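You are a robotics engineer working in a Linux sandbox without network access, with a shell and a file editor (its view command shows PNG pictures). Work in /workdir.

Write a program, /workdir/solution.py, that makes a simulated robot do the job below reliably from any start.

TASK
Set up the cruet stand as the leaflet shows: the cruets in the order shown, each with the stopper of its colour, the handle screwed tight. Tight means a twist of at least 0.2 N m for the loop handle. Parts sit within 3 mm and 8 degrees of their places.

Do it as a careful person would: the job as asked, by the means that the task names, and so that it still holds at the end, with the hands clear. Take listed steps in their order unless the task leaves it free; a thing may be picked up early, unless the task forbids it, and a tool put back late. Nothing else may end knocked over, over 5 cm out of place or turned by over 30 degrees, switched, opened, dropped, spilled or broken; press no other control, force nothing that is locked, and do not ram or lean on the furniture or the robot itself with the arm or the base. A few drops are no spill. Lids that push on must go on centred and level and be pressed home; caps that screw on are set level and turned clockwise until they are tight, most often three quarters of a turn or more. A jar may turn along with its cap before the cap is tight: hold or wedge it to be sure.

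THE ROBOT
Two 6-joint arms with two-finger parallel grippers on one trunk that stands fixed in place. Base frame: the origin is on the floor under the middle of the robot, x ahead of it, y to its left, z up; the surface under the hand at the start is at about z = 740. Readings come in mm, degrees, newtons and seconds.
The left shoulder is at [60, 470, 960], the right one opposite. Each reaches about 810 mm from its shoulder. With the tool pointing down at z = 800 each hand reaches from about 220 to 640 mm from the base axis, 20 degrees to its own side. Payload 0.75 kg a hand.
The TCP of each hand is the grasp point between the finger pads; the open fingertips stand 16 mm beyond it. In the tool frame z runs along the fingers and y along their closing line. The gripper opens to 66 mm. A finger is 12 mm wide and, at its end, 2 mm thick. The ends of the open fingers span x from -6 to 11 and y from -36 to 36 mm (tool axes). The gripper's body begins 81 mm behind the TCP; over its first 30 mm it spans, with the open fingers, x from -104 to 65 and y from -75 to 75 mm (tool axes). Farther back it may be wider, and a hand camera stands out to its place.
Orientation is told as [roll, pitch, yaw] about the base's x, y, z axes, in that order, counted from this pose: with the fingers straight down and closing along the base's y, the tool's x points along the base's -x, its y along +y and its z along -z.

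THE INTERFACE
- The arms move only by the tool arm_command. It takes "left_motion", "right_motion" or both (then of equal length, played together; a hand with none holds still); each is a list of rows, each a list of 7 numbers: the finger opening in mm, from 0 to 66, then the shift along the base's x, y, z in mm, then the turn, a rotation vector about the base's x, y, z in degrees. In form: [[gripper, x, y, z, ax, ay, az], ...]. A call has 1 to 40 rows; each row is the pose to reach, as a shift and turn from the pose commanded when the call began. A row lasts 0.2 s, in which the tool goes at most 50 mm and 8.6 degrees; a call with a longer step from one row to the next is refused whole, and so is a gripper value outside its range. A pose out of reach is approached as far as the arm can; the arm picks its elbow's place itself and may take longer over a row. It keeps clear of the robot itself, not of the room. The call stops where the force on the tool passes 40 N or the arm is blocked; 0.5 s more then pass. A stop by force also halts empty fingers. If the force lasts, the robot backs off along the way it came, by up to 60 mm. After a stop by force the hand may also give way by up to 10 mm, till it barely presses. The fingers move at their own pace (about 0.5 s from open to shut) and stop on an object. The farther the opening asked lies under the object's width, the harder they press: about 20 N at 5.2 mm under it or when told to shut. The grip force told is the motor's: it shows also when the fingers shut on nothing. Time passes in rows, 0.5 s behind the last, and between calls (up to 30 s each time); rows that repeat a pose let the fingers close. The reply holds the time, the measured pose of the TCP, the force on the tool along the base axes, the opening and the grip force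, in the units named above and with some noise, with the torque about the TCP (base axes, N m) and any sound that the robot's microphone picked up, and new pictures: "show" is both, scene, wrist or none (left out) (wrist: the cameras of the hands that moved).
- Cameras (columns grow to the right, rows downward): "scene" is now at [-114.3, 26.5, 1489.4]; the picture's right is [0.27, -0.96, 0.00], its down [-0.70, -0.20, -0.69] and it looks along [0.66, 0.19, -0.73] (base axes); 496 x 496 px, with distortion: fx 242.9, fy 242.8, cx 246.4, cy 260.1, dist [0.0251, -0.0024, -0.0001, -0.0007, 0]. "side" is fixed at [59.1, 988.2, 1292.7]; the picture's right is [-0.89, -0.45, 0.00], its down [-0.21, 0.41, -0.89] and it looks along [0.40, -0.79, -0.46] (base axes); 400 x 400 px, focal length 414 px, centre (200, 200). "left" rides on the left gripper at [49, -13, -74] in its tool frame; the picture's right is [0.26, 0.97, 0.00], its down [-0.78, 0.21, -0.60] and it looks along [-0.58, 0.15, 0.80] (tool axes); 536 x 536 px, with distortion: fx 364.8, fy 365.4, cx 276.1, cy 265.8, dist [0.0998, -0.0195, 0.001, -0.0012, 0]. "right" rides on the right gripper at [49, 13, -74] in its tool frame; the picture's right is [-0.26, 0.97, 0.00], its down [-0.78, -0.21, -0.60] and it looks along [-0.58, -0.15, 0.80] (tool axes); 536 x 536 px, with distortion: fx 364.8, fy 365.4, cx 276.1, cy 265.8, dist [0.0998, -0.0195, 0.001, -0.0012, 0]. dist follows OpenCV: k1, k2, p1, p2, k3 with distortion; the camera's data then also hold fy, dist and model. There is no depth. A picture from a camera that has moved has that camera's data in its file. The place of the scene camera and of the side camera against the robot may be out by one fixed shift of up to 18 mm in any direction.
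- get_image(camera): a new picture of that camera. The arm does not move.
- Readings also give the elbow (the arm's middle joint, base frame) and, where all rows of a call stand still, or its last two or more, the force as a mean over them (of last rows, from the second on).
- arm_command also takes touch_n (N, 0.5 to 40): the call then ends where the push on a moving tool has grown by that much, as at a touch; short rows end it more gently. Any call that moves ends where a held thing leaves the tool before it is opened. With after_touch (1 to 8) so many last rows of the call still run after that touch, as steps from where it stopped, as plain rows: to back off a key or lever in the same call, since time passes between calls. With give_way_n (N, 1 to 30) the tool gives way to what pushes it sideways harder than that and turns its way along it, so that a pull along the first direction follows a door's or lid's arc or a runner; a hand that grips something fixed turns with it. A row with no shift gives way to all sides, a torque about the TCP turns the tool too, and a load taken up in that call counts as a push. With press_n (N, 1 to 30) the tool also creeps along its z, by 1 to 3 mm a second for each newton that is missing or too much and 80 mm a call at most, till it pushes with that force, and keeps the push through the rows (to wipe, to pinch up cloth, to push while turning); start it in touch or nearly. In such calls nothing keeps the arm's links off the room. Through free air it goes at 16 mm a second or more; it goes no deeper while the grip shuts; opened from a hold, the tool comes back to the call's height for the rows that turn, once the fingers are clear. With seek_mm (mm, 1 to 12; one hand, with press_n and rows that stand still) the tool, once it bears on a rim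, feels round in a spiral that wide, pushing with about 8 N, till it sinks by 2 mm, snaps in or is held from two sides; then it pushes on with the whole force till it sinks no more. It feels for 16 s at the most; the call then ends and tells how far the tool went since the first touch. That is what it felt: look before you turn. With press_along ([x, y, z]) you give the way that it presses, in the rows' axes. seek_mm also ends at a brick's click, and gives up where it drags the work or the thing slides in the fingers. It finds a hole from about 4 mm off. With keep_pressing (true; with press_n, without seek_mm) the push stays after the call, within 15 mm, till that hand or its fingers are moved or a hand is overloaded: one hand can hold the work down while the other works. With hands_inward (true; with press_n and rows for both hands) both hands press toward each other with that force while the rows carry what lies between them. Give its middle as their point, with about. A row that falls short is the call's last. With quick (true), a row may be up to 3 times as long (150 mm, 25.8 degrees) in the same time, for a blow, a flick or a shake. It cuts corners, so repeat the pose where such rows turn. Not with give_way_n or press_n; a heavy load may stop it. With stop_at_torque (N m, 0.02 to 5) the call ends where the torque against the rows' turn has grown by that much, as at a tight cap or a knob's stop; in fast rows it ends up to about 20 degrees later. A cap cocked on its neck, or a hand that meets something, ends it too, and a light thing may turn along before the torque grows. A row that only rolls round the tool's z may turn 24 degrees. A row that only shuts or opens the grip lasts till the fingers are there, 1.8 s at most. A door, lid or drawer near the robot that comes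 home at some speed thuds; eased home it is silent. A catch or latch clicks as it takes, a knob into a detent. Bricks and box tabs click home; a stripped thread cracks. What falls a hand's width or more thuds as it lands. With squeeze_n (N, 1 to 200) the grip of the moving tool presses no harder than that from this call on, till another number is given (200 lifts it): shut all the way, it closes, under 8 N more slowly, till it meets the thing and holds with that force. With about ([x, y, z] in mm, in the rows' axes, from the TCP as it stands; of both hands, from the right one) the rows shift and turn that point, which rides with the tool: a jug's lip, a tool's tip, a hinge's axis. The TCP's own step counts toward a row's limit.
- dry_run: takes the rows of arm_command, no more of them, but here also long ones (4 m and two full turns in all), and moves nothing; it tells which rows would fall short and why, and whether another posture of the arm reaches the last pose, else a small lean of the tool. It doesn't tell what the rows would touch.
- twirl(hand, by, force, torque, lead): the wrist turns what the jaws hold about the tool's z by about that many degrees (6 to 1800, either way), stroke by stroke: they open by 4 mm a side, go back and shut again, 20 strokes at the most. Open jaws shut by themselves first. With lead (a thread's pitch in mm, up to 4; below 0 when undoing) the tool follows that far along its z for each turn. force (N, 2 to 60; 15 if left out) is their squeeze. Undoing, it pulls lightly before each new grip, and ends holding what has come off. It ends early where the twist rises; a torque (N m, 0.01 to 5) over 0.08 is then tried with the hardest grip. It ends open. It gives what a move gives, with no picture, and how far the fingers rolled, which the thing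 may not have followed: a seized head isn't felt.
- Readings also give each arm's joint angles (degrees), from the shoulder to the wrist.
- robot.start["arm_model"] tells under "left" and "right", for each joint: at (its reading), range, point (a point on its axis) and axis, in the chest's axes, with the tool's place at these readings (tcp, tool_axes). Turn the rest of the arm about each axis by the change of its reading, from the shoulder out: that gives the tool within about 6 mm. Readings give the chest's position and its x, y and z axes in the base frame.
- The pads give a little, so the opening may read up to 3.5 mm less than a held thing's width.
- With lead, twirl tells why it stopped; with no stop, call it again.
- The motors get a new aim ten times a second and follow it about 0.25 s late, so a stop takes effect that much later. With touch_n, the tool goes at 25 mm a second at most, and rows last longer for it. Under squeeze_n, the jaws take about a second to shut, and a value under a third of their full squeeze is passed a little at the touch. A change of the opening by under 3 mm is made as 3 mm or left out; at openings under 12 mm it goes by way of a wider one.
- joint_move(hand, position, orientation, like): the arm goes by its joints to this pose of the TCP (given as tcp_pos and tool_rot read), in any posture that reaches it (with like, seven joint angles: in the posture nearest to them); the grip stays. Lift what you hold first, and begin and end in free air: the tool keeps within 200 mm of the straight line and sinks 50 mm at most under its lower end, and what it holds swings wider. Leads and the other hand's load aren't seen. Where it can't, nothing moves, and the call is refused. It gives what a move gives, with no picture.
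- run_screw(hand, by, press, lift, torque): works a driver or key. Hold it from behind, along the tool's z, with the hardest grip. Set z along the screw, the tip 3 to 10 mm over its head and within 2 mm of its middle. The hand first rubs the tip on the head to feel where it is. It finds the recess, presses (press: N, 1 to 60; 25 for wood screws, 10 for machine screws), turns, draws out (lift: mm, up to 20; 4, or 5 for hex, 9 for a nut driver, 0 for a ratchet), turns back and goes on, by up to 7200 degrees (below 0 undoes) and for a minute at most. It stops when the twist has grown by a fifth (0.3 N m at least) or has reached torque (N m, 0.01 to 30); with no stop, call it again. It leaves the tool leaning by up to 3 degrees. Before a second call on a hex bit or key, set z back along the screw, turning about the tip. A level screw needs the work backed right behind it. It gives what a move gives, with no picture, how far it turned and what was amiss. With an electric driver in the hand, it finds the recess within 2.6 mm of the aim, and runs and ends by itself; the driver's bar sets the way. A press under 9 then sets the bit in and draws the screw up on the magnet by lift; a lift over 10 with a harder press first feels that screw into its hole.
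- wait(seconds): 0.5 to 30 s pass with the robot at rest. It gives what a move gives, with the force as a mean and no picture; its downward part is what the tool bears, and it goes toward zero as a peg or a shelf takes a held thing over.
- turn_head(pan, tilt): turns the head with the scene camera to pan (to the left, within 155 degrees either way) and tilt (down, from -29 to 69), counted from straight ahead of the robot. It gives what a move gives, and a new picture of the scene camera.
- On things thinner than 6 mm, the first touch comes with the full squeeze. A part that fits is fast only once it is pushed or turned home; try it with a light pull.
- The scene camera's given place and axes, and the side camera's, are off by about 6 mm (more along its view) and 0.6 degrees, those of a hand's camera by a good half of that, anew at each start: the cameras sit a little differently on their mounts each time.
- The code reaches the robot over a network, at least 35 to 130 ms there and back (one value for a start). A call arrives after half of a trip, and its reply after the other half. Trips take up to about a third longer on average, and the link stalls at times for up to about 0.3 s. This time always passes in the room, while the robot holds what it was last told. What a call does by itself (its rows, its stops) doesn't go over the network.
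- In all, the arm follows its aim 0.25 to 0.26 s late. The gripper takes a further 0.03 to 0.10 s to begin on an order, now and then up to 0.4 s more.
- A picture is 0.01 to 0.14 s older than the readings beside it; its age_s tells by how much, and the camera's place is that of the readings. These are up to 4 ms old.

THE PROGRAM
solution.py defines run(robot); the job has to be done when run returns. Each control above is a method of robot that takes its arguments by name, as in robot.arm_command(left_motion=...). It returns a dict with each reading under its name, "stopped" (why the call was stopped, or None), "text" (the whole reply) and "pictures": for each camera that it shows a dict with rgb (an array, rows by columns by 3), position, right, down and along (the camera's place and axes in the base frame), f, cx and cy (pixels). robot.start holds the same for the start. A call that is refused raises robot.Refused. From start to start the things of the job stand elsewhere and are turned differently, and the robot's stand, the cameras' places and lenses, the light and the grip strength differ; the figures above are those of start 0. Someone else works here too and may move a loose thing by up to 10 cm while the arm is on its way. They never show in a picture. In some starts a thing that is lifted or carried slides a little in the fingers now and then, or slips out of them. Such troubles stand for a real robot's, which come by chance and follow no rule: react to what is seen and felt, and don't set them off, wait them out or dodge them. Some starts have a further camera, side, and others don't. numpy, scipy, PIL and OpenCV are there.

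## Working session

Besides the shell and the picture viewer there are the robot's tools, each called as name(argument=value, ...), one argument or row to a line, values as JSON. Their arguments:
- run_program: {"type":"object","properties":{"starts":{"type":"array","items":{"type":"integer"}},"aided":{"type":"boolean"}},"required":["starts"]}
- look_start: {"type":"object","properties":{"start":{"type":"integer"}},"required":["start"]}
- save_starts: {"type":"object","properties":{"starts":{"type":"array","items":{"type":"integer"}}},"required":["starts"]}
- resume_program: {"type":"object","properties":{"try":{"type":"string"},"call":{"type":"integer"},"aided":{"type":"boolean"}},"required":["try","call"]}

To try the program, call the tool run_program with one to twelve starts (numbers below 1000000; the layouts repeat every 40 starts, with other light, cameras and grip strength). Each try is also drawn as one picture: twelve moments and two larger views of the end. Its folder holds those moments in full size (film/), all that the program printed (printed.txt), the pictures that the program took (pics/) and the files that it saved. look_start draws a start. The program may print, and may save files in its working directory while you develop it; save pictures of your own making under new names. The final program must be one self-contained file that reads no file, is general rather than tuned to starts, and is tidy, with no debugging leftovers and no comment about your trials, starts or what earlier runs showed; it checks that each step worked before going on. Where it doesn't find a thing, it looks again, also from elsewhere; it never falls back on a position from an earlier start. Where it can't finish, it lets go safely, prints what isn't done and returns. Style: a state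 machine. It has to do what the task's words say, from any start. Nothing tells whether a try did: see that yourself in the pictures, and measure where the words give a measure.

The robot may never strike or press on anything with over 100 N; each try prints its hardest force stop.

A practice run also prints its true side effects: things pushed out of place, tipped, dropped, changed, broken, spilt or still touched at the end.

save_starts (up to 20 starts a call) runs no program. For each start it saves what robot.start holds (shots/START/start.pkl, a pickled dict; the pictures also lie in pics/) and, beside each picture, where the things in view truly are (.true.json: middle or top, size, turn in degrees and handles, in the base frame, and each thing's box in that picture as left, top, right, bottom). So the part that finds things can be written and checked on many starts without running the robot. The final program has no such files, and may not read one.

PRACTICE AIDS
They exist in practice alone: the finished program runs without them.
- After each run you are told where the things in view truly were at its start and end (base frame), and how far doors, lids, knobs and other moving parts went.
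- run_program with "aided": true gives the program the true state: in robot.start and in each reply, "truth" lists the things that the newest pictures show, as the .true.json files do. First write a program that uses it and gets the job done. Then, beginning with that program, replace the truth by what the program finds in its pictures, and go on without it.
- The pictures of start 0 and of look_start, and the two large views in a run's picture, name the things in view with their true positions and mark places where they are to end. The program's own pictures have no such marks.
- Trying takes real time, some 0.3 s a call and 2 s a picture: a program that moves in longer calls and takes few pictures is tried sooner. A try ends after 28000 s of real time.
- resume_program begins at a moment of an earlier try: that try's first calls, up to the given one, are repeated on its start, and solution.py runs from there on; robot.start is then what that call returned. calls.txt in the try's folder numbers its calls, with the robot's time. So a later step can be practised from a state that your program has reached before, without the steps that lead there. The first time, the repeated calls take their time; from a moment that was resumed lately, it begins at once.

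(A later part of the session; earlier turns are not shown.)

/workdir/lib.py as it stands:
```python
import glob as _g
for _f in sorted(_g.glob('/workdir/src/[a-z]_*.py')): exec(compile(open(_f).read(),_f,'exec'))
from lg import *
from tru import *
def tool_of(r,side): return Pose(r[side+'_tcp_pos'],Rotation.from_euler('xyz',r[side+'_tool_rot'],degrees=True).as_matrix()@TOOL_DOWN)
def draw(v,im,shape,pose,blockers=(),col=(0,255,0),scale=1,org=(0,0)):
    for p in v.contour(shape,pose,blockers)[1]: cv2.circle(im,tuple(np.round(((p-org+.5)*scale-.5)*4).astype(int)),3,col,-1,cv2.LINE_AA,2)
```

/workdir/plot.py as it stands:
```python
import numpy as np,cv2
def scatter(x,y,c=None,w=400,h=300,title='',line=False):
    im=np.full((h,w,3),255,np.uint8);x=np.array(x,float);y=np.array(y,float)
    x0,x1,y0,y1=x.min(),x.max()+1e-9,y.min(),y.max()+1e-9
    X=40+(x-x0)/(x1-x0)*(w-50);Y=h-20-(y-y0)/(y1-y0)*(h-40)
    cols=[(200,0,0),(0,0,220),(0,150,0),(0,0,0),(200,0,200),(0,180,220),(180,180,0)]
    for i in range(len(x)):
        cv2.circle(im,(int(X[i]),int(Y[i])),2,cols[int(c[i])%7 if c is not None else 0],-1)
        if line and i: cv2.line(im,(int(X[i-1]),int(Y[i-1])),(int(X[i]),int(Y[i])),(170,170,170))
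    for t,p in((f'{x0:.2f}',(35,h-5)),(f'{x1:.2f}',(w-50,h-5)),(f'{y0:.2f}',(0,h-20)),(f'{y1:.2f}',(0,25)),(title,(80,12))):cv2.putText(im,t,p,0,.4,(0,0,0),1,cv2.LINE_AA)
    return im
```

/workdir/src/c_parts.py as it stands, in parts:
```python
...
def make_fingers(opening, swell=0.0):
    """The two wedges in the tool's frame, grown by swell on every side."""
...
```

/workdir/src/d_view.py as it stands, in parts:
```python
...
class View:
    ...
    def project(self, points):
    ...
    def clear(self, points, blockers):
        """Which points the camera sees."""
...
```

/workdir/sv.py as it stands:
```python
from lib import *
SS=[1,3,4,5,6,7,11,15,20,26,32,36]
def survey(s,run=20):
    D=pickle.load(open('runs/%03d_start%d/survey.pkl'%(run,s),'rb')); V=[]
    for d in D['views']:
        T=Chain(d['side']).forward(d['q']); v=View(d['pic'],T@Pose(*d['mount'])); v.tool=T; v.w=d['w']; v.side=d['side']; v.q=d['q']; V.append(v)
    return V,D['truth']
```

View /workdir/v/a.jpg

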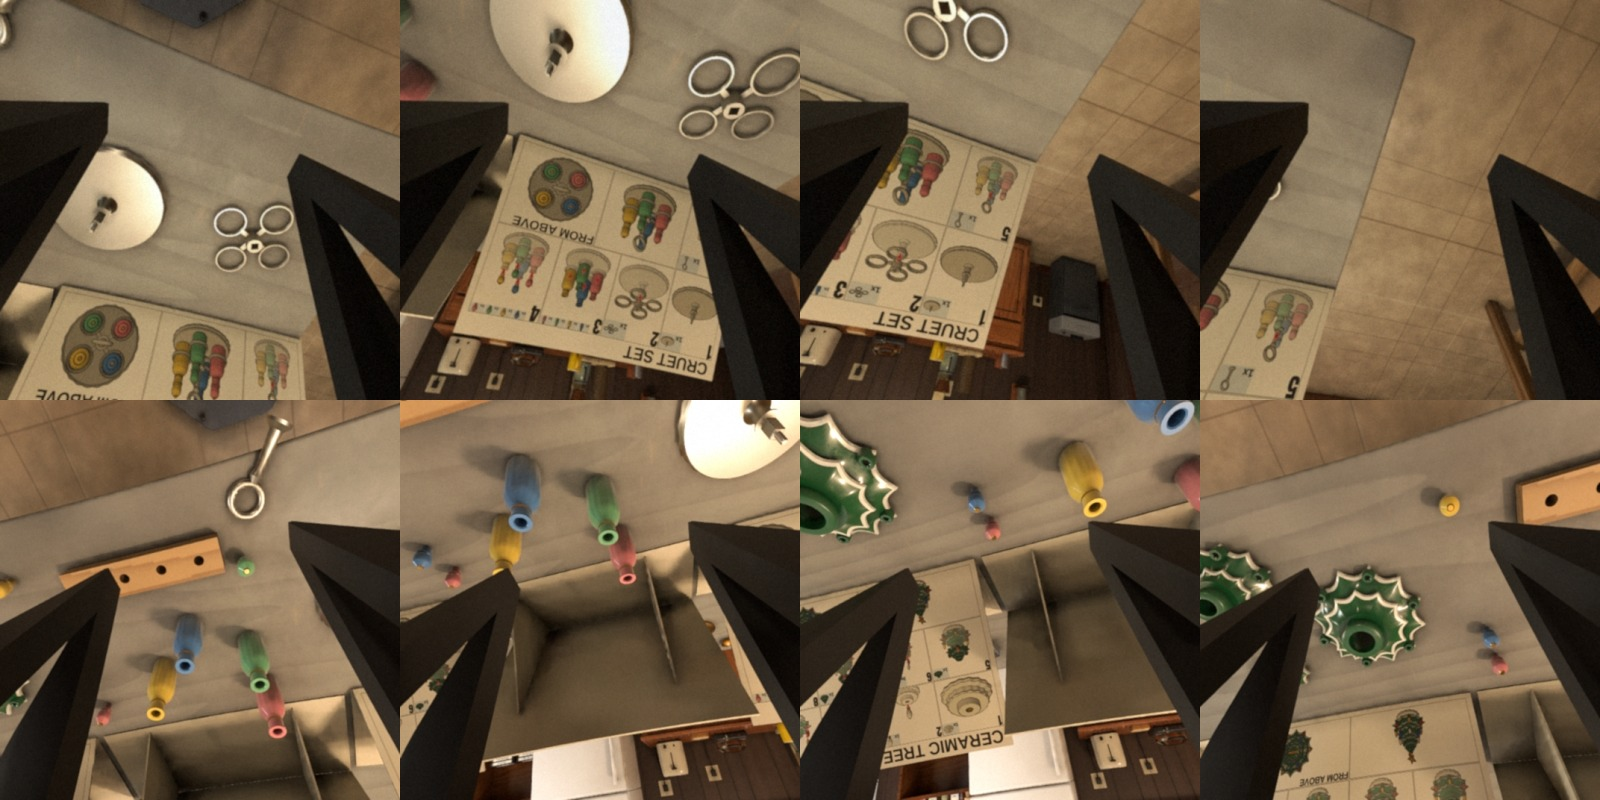

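View /workdir/v/b.jpg

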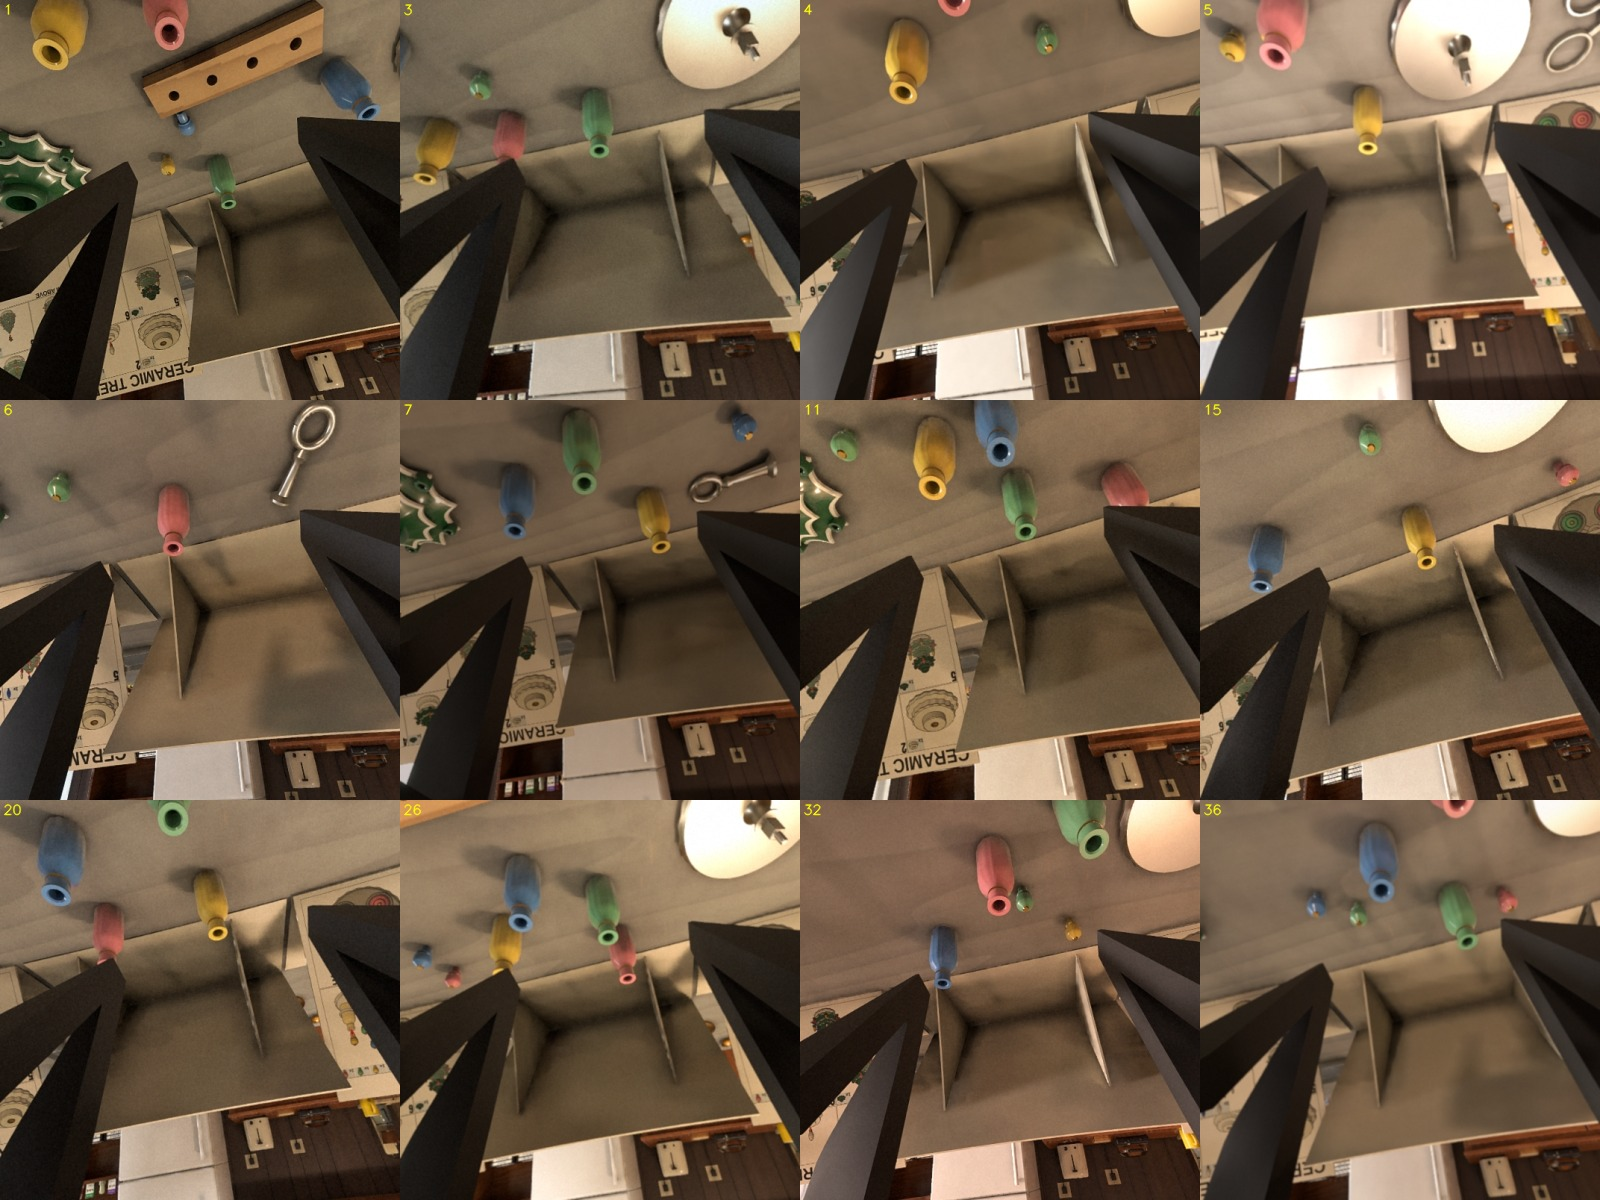

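```bash
cd /workdir && cat > t12.py <<'E'
from sv import *
from plot import scatter
X=[];Y=[];C=[];Lm=[]
names=['blue','pink','green','table','block','yellow','tier','floor']
rng=np.random.default_rng(0)
for s in SS:
    V,T=survey(s); bx,by=T['drilled stopper block']['centre'][:2]
    for v in V[2:]:
        F=[(make_fingers(66,3),v.tool)]
        lg_=np.log(cv2.GaussianBlur(v.smooth,(0,0),1)+6)
        def samp(P):
            P=P[v.clear(P,F)]; p=np.round(v.project(P)).astype(int); return lg_[p[:,1],p[:,0]]
        g=np.mgrid[330:600:8,-350:400:8].reshape(2,-1).T; t=samp(np.c_[g,0*g[:,0]+740.])
        if len(t)<100: continue
        ch=lambda a:np.c_[a[:,0]-a[:,1],a[:,2]-a[:,1],a.mean(1)]
        t0=np.median(ch(t),0)
        def add(a,k,n):
            a=ch(a)-t0; a=a[rng.permutation(len(a))[:n]]; X.extend(a[:,0]);Y.extend(a[:,1]);Lm.extend(a[:,2]);C.extend([k]*len(a))
        add(t,3,25)
        for k,c in enumerate(names):
            if c+' cruet' in T:
                add(samp(np.array(T[c+' cruet']['centre'])+rng.normal(0,1,(8,3))*[3,3,12]),k,8)
        add(samp(np.array([bx,by,764])+rng.uniform(-1,1,(8,3))*[8,80,0]),4,4)
        add(samp(np.array(T['large tree tier']['centre'])+rng.uniform(-1,1,(8,3))*[40,40,0]),6,8)
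X,Y,C,Lm=map(np.array,(X,Y,C,Lm))
for k,n in enumerate(names[:7]): print(n,np.percentile(X[C==k],[10,50,90]),np.percentile(Y[C==k],[10,50,90]),np.percentile(Lm[C==k],[10,50,90]))
cv2.imwrite('v/a.png',np.hstack([scatter(X,Y,C,700,650,'r-g vs b-g'),scatter(X,Lm,C,700,650,'r-g vs lum')]))
E
python3 t12.py
```

```text
blue [-0.41 -0.3  -0.02] [0.04 0.36 0.44] [-0.45 -0.19  0.01]
pink [0.01 0.39 0.48] [-0.05  0.06  0.13] [-0.39 -0.05  0.26]
green [-0.45 -0.37 -0.19] [-0.25 -0.19 -0.09] [-0.42 -0.11  0.12]
table [-0.02  0.    0.02] [-0.03  0.    0.02] [-0.23  0.    0.12]
block [0.14 0.18 0.2 ] [-0.27 -0.25 -0.19] [-0.21  0.1   0.17]
yellow [0.02 0.1  0.18] [-0.77 -0.63 -0.09] [-0.36 -0.08  0.19]
tier [-0.67 -0.37 -0.07] [-0.39 -0.17  0.01] [-1.59 -0.6   0.11]
```

View /workdir/v/a.png

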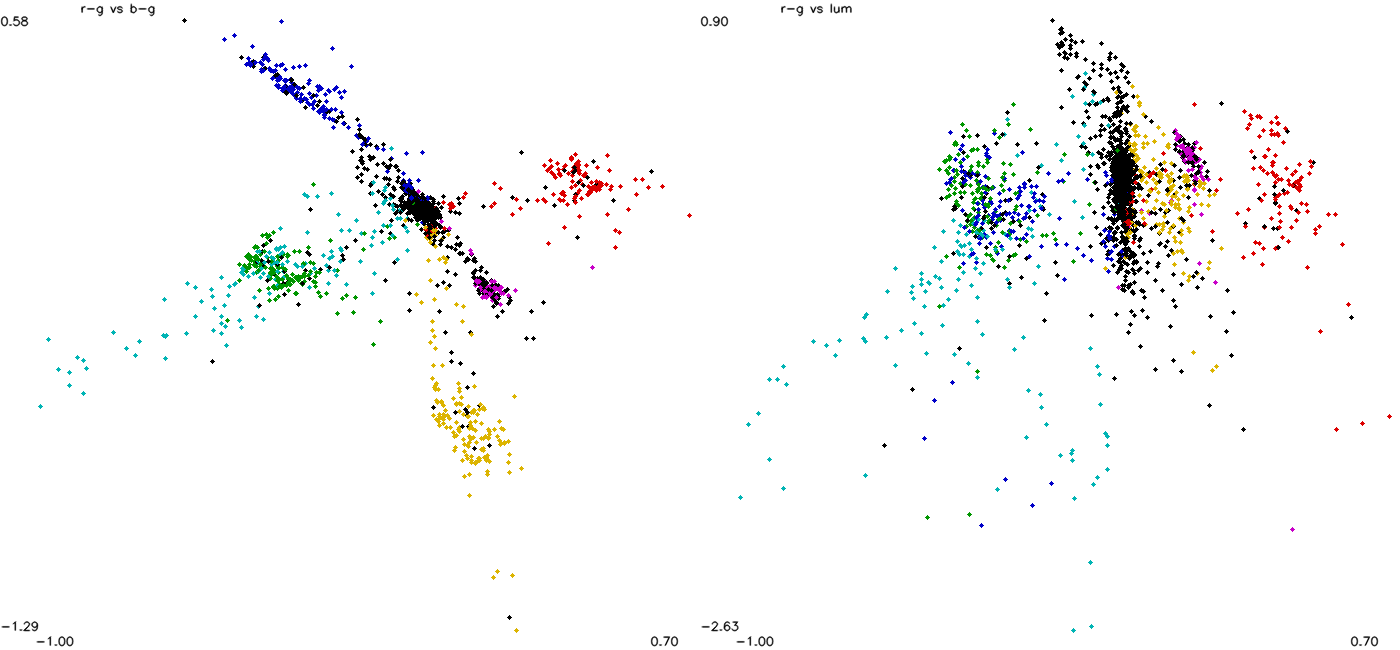

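```bash
cd /workdir && ls && cat build.sh && wc -l src/*.py && cat src/a_geom.py src/b_solids.py src/c_parts.py
```

```text
base0.py
build.sh
bundle.py
cam0.py
exp1.py
exp2.py
exp3.py
exp4.py
exp5.py
exp6.py
exp_base.py
exp_motion.py
kin0.py
lg.py
lib.py
mock.py
mont.py
ortho.py
pics
plot.py
runs
shapefit.py
shapes0.py
shapes1.py
shots
solution.py
src
start0
sv.py
t1.py
t10.py
t11.py
t12.py
t2.py
t3.py
t4.py
t5.py
t6.py
t7.py
t8.py
t9.py
tru.py
v
view0.py
vw.py
#!/bin/bash
# build.sh [extra files...] : concatenates src/*.py (+ extras) into solution.py
cd /workdir; cat src/[a-z]_*.py "$@" > solution.py
  156 src/a_geom.py
  128 src/b_solids.py
   65 src/c_parts.py
  163 src/d_view.py
  142 src/e_arm.py
   95 src/f_world.py
  749 total
import contextlib
import itertools

import cv2
import numpy as np
from scipy import ndimage
from scipy.optimize import least_squares
from scipy.spatial import ConvexHull
from scipy.spatial.transform import Rotation

# ---------------------------------------------------------------- geometry

UP = np.array([0.0, 0.0, 1.0])
TOOL_DOWN = np.diag([-1.0, 1.0, -1.0])


def unit(v):
    v = np.asarray(v, float)
    return v / np.maximum(np.linalg.norm(v, axis=-1, keepdims=True), 1e-12)


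def norm(v):
    return float(np.linalg.norm(v))


def wrap(angle, period=360.0):
    return (angle + period / 2) % period - period / 2


def rot(vector):
    """Rotation matrix of a rotation vector in degrees."""
    return cv2.Rodrigues(np.radians(np.asarray(vector, float)))[0]


def rotvec(matrix):
    return Rotation.from_matrix(matrix).as_rotvec(degrees=True)


def rot_axis(index, angle):
    c, s = np.cos(np.radians(angle)), np.sin(np.radians(angle))
    i, j = (index + 1) % 3, (index + 2) % 3
    matrix = np.eye(3)
    matrix[i, i], matrix[i, j], matrix[j, i], matrix[j, j] = c, -s, s, c
    return matrix


def swing(a, b):
    """The least rotation that takes direction a to direction b."""
    axis = np.cross(unit(a), unit(b))
    return rot(unit(axis) * np.degrees(np.arctan2(norm(axis), unit(a) @ unit(b))))


def angle_between(a, b):
    return float(np.degrees(np.arccos(np.clip(unit(a) @ unit(b), -1, 1))))


def heading(v):
    return float(np.degrees(np.arctan2(v[1], v[0])))


def direction(angle):
    return rot_axis(2, angle)[:, 0]


class Pose:
    """A rigid placement: rotation R and position p."""

    def __init__(self, p=(0, 0, 0), R=None):
        self.p = np.array(p, float)
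        self.R = np.eye(3) if R is None else np.array(R, float)

    def __matmul__(self, other):
        return Pose(self.p + self.R @ other.p, self.R @ other.R)

    def __call__(self, points):
        return np.asarray(points, float) @ self.R.T + self.p

    @property
    def axis(self):
        return self.R[:, 2]

    def inverse(self):
        return Pose(-self.R.T @ self.p, self.R.T)

    def shifted(self, shift):
        return Pose(self.p + shift, self.R)

    def raised(self, height):
        return self.shifted(UP * height)

    def turned(self, turn, about=None):
        about = self.p if about is None else about
        return Pose(about + turn @ (self.p - about), turn @ self.R)

    def toward(self, other, share):
        return Pose(self.p + share * (other.p - self.p), rot(share * rotvec(other.R @ self.R.T)) @ self.R)


def tool_axes(yaw, tilt=0.0):
    """Fingers down, closing line level, leaning by tilt so that they point along the heading yaw."""
    return rot_axis(2, yaw) @ rot_axis(1, -tilt) @ TOOL_DOWN


# ---------------------------------------------------------------- kinematics

UPPER_ARM = np.array([60.0, 0.0, 300.0])
FOREARM, HAND = 300.0, 199.7
FLANGE_TO_TOOL = np.array([[0.0, 0, 1], [0, 1, 0], [-1, 0, 0]])
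JOINT_LOW = np.array([-175.0, -104, 2, -175, -105, -175])
JOINT_HIGH = np.array([175.0, 70, 178, 175, 126, 175])


class Chain:
    """The six joints of one arm."""

    def __init__(self, side):
        self.sign = -1.0 if side == "left" else 1.0
        self.shoulder = np.array([60.0, -470.0 * self.sign, 960.0])

    def links(self, q):
        """Each joint's point and axis, and the tool's pose."""
        R1 = rot_axis(2, self.sign * q[0])
        R2 = R1 @ rot_axis(1, q[1])
        R3 = R2 @ rot_axis(1, q[2] - 90)
        R5 = R3 @ rot_axis(0, self.sign * q[3]) @ rot_axis(1, q[4])
        R6 = R5 @ rot_axis(0, self.sign * q[5])
        elbow = self.shoulder + R2 @ UPPER_ARM
        wrist = elbow + R3[:, 0] * FOREARM
        points = np.array([self.shoulder, self.shoulder, elbow, wrist, wrist, wrist])
        axes = np.array([self.sign * UP, R1[:, 1], R1[:, 1], self.sign * R3[:, 0], R5[:, 1], self.sign * R5[:, 0]])
        return points, axes, Pose(wrist + R6[:, 0] * HAND, R6 @ FLANGE_TO_TOOL)

    def forward(self, q):
        return self.links(q)[2]

    def inverse(self, pose, near=None):
        """Joint angles for a tool pose (wrist bent forward, or as in near); None out of reach."""
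        d = pose.p - HAND * pose.axis - self.shoulder
        radius, span, upper = np.hypot(d[0], d[1]), norm(d), norm(UPPER_ARM)
        if not 60 < span < upper + FOREARM - 0.05:
            return None
        lift = np.arccos((upper ** 2 + span ** 2 - FOREARM ** 2) / (2 * upper * span))
        bend = np.arccos((upper ** 2 + FOREARM ** 2 - span ** 2) / (2 * upper * FOREARM))
        offset = np.degrees(np.arctan2(UPPER_ARM[0], UPPER_ARM[2]))
        q = np.zeros(6)
        q[0] = self.sign * heading(d)
        q[1] = 90 - np.degrees(np.arctan2(d[2], radius) + lift) - offset
        q[2] = 180 - np.degrees(bend) + offset
        M = (rot_axis(2, self.sign * q[0]) @ rot_axis(1, q[1] + q[2] - 90)).T @ pose.R @ FLANGE_TO_TOOL.T
        q[3] = self.sign * np.degrees(np.arctan2(M[1, 0], -M[2, 0]))
        q[4] = np.degrees(np.arccos(np.clip(M[0, 0], -1, 1)))
        q[5] = self.sign * np.degrees(np.arctan2(M[0, 1], M[0, 2]))
        if near is None:
            return q
        options = [q, q * [1, 1, 1, 1, -1, 1] + [0, 0, 0, 180, 0, 180]]
        return min((near + wrap(o - near) for o in options), key=lambda o: norm(o - near))


# ---------------------------------------------------------------- solids and their edges

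class Lathe:
    """A solid of revolution. The profile (radius, height) runs anticlockwise; creases are its drawn corners."""

    CELL = 0.25

    def __init__(self, profile, creases=(), place=None, spacing=2.5):
        self.profile = np.array(profile, float)
        self.place = place or Pose()
        r, z = self.profile.T
        self.low, self.size = z.min(), np.array([r.max(), np.ptp(z)])
        self.centre = self.place([0, 0, self.low + self.size[1] / 2])
        self.reach = float(np.hypot(self.size[0], self.size[1] / 2))
        self.section = np.zeros((self.size[::-1] / self.CELL + 4).astype(int), np.uint8)
        outline = (self.profile - [0, self.low]) / self.CELL + [0, 1]
        cv2.fillPoly(self.section, [np.round(outline * 16).astype(np.int32)], 1, shift=4)
        self.section = cv2.erode(self.section, np.ones((3, 3), np.uint8)).astype(bool)
        step = np.roll(self.profile, -1, 0) - self.profile
        corners = [(k, a) for k in range(len(r)) if r[k] > 0
                   for a in np.linspace(0, 2 * np.pi, int(2 * np.pi * r[k] / spacing) + 4, endpoint=False)]
        counts = np.maximum(np.round(np.linalg.norm(step, axis=1) / spacing), 1).astype(int)
        sides = [(k, (i + 0.5) / n, s) for k, n in enumerate(counts) if r[k] + np.roll(r, -1)[k] > 0
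                 for i in range(n) for s in (-1, 1)]
        self.corner, self.corner_angle = np.array([c[0] for c in corners]), np.array([c[1] for c in corners])
        self.side, self.side_share, self.side_sign = (np.array(column) for column in zip(*sides))
        self.crease = np.isin(self.corner, list(creases))

    def edges(self, eye):
        """Points, tangents and outward normals of the edges; which are outline, and which are drawn at all."""
        eye = self.place.inverse()(eye)
        distance, bearing = max(np.hypot(eye[0], eye[1]), 1e-6), np.arctan2(eye[1], eye[0])
        step = np.roll(self.profile, -1, 0) - self.profile
        normal = unit(step[:, ::-1] * [1, -1])

        def spun(rz, angle):
            return np.c_[rz[:, 0] * np.cos(angle), rz[:, 0] * np.sin(angle), rz[:, 1]]

        k, angle = self.corner, self.corner_angle
        points = spun(self.profile[k], angle)
        before, after = spun(normal[k - 1], angle), spun(normal[k], angle)
        front_before, front_after = ((before * (eye - points)).sum(1) > 0), ((after * (eye - points)).sum(1) > 0)
        convex = (normal[k - 1] * step[k]).sum(1) < 0
        outline = (front_before != front_after) & convex
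        drawn = outline | (self.crease & front_before & front_after)
        rims = points, np.c_[-np.sin(angle), np.cos(angle), 0 * angle], unit(before + after), outline, drawn

        k = self.side
        rz = self.profile[k] + step[k] * self.side_share[:, None]
        slope = normal[k, 1] / np.where(abs(normal[k, 0]) < 1e-9, 1e-9, normal[k, 0])
        cosine = (rz[:, 0] - slope * (eye[2] - rz[:, 1])) / distance
        angle = bearing + self.side_sign * np.arccos(np.clip(cosine, -1, 1))
        drawn = (abs(cosine) < 1) & (normal[k, 0] > 0)
        limbs = spun(rz, angle), spun(unit(step[k]), angle), spun(normal[k], angle), drawn, drawn

        points, tangents, normals, outline, drawn = (np.concatenate(pair) for pair in zip(rims, limbs))
        return self.place(points), tangents @ self.place.R.T, normals @ self.place.R.T, outline, drawn

    def hides(self, eye, points):
        hidden = np.zeros(len(points), bool)
        length = np.linalg.norm(points - eye, axis=1)
        rays = (points - eye) / length[:, None]
        middle = rays @ (self.centre - eye)
        half = np.sqrt(np.maximum(self.reach ** 2 - norm(self.centre - eye) ** 2 + middle ** 2, 0))
        first, last = middle - half, np.minimum(middle + half, length - 0.3)
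        near = (half > 0) & (last > first)
        if near.any():
            depth = first[near, None] + (last - first)[near, None] * np.linspace(0, 1, 32)
            local = self.place.inverse()(eye) + (rays[near] @ self.place.R)[:, None] * depth[..., None]
            rows = np.clip((local[..., 2] - self.low) / self.CELL + 1.5, 0, self.section.shape[0] - 1).astype(int)
            columns = np.minimum(np.hypot(local[..., 0], local[..., 1]) / self.CELL + 0.5, self.section.shape[1] - 1)
            hidden[near] = self.section[rows, columns.astype(int)].any(1)
        return hidden


class Wire:
    """Straight edges, each from one point to another."""

    def __init__(self, segments, spacing=1.5):
        self.segments = np.array(segments, float)
        counts = np.linalg.norm(self.segments[:, 1] - self.segments[:, 0], axis=1) // spacing + 1
        self.index = np.repeat(np.arange(len(counts)), counts.astype(int))
        self.share = np.concatenate([(np.arange(n) + 0.5) / n for n in counts])[:, None]

    def edges(self, eye):
        a, b = self.segments[self.index, 0], self.segments[self.index, 1]
        drawn = np.ones(len(a), bool)
        return a + self.share * (b - a), unit(b - a), np.zeros_like(a), ~drawn, drawn

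    def hides(self, eye, points):
        return np.zeros(len(points), bool)


class Convex(Wire):
    """The convex hull of some corners, with the given straight edges."""

    def __init__(self, corners, segments=None, spacing=1.5):
        super().__init__([corners[:2]] if segments is None else segments, spacing)
        self.planes = ConvexHull(corners).equations

    def hides(self, eye, points):
        start = self.planes[:, :3] @ eye + self.planes[:, 3] + 0.15
        rate = (points - eye) @ self.planes[:, :3].T
        cross = -start / np.where(abs(rate) < 1e-9, 1e-9, rate)
        return np.where(rate < 0, cross, 0).max(1) < np.where(rate >= 0, cross, 1).min(1)


class Shape:
    """A rigid thing made of solids. A round one looks the same however it is turned about its z."""

    def __init__(self, solids, middle, is_round=False):
        self.solids, self.middle, self.is_round = solids, np.array([0.0, 0.0, middle]), is_round

    def edges(self, eye):
        return [np.concatenate(column) for column in zip(*(solid.edges(eye) for solid in self.solids))]

    def hides(self, eye, points):
        return np.any([solid.hides(eye, points) for solid in self.solids], axis=0)


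def square(side, height):
    return np.array([[x * side / 2, y * side / 2, height] for x, y in ((1, 1), (-1, 1), (-1, -1), (1, -1))])


def loop_of(corners):
    return list(zip(corners, np.roll(corners, -1, 0)))


# ---------------------------------------------------------------- the parts and the fingers (mm)

TABLE = 740.0
DISC_TOP, FRAME_SEAT, POST_TOP, STUD_TOP = 15.0, 41.5, 62.3, 77.0
RING_OFFSET, RING_HEIGHT, HUB_HEIGHT = 33.0, 8.2, 22.0
CRUET_HEIGHT, PEG_LENGTH = 90.0, 13.7
LOOP_CENTRE, LOOP_RADIUS, LOOP_TUBE = 77.0, 19.3, 3.9
RINGS = [np.array([x * RING_OFFSET, y * RING_OFFSET, 0]) for x, y in ((1, 1), (1, -1), (-1, -1), (-1, 1))]  # clockwise


def make_stand():
    low, high = square(9.5, FRAME_SEAT), square(9.5, POST_TOP)
    return Shape([
        Lathe([(0, 0), (72.3, 0), (73.4, 12.6), (72.2, DISC_TOP), (0, DISC_TOP)], [2, 3], spacing=4),
        Lathe([(0, DISC_TOP), (13, DISC_TOP), (8, 20.8), (8, 38.4), (11.1, 39.4), (11.1, FRAME_SEAT), (0, FRAME_SEAT)],
              [1, 5], spacing=2),
        Convex(np.r_[low, high], loop_of(low) + loop_of(high) + list(zip(low, high))),
        Lathe([(0, POST_TOP), (2.6, POST_TOP), (2.6, 76.4), (2, STUD_TOP), (0, STUD_TOP)], spacing=1.5)], 40)


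def make_frame():
    ring = [(19.8, 0), (23.5, 0), (23.5, RING_HEIGHT), (21, RING_HEIGHT), (19.8, 6.7)]
    hub = [(0, 0), (11.6, 0), (11.6, 21.4), (11, HUB_HEIGHT), (0, HUB_HEIGHT)]
    return Shape([Lathe(ring, [2, 3], Pose(centre), spacing=3) for centre in RINGS]
                 + [Lathe(hub, [3], spacing=2), Wire(loop_of(square(10.1, HUB_HEIGHT + 0.01)))], 10)


def make_cruet():
    return Shape([Lathe([(0, 0), (16.8, 0), (18.6, 2.7), (18.6, 51.7), (16.6, 60.4), (9.9, 69.3), (9.8, 73.5),
                         (9.8, 84.9), (11.2, 88), (11.2, CRUET_HEIGHT), (7.1, CRUET_HEIGHT), (6, 88.8), (6, 70),
                         (0, 70)], [9, 11], spacing=2)], 50, is_round=True)


def make_stopper():
    return Shape([Lathe([(0, 0), (4.5, 0), (5.3, 1.3), (5.3, PEG_LENGTH), (8.7, PEG_LENGTH), (8.7, 15.7), (5.4, 16.6),
                         (10.2, 20.8), (10.2, 31), (4, 38), (2.9, 39.5), (0, 39.5)], [9, 10], spacing=1.2)],
                 20, is_round=True)


def make_handle():
    angles = np.arange(16) * np.pi / 8
    stem = [(3, 0), (13.9, 0), (13.9, 3.1), (7.3, 8.1), (5, 45.1), (7.9, 52.2), (4.2, 59.6), (0, 59.6), (0, 12), (3, 12)]
    tube = np.c_[LOOP_RADIUS + LOOP_TUBE * np.cos(angles), LOOP_TUBE * np.sin(angles)]
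    return Shape([Lathe(stem, [0, 1, 2, 3], spacing=2),
                  Lathe(tube, place=Pose([0, 0, LOOP_CENTRE], rot_axis(0, 90)), spacing=2)], 50)


SHAPES = {"stand": make_stand(), "frame": make_frame(), "cruet": make_cruet(), "stopper": make_stopper(),
          "handle": make_handle()}

FINGER_TIP = np.array([[8.8, -0.15, 16], [-1.2, -0.15, 16], [8.8, 1.35, 16], [-1.2, 1.35, 16]])
FINGER_BACK = np.array([[24, 5.35, -45], [-22.1, 5.35, -45], [21.3, 27.15, -45], [-22.1, 27.15, -45]])


def make_fingers(opening, swell=0.0):
    """The two wedges in the tool's frame, grown by swell on every side."""
    grow = swell * np.array([[1, -1, 1], [-1, -1, 1], [1, 1, 1], [-1, 1, 1]])
    wedges = []
    for side in (1, -1):
        tip, back = ((corners + grow + [0, opening / 2, 0]) * [1, side, 1] for corners in (FINGER_TIP, FINGER_BACK))
        drawn = [(tip[0], tip[1]), (tip[1], back[1]), (tip[2], tip[2] + 0.6 * (back[2] - tip[2]))]
        wedges.append(Convex(np.r_[tip, tip + 1.5 * (back - tip)], drawn))
    return Shape(wedges, 0)
```

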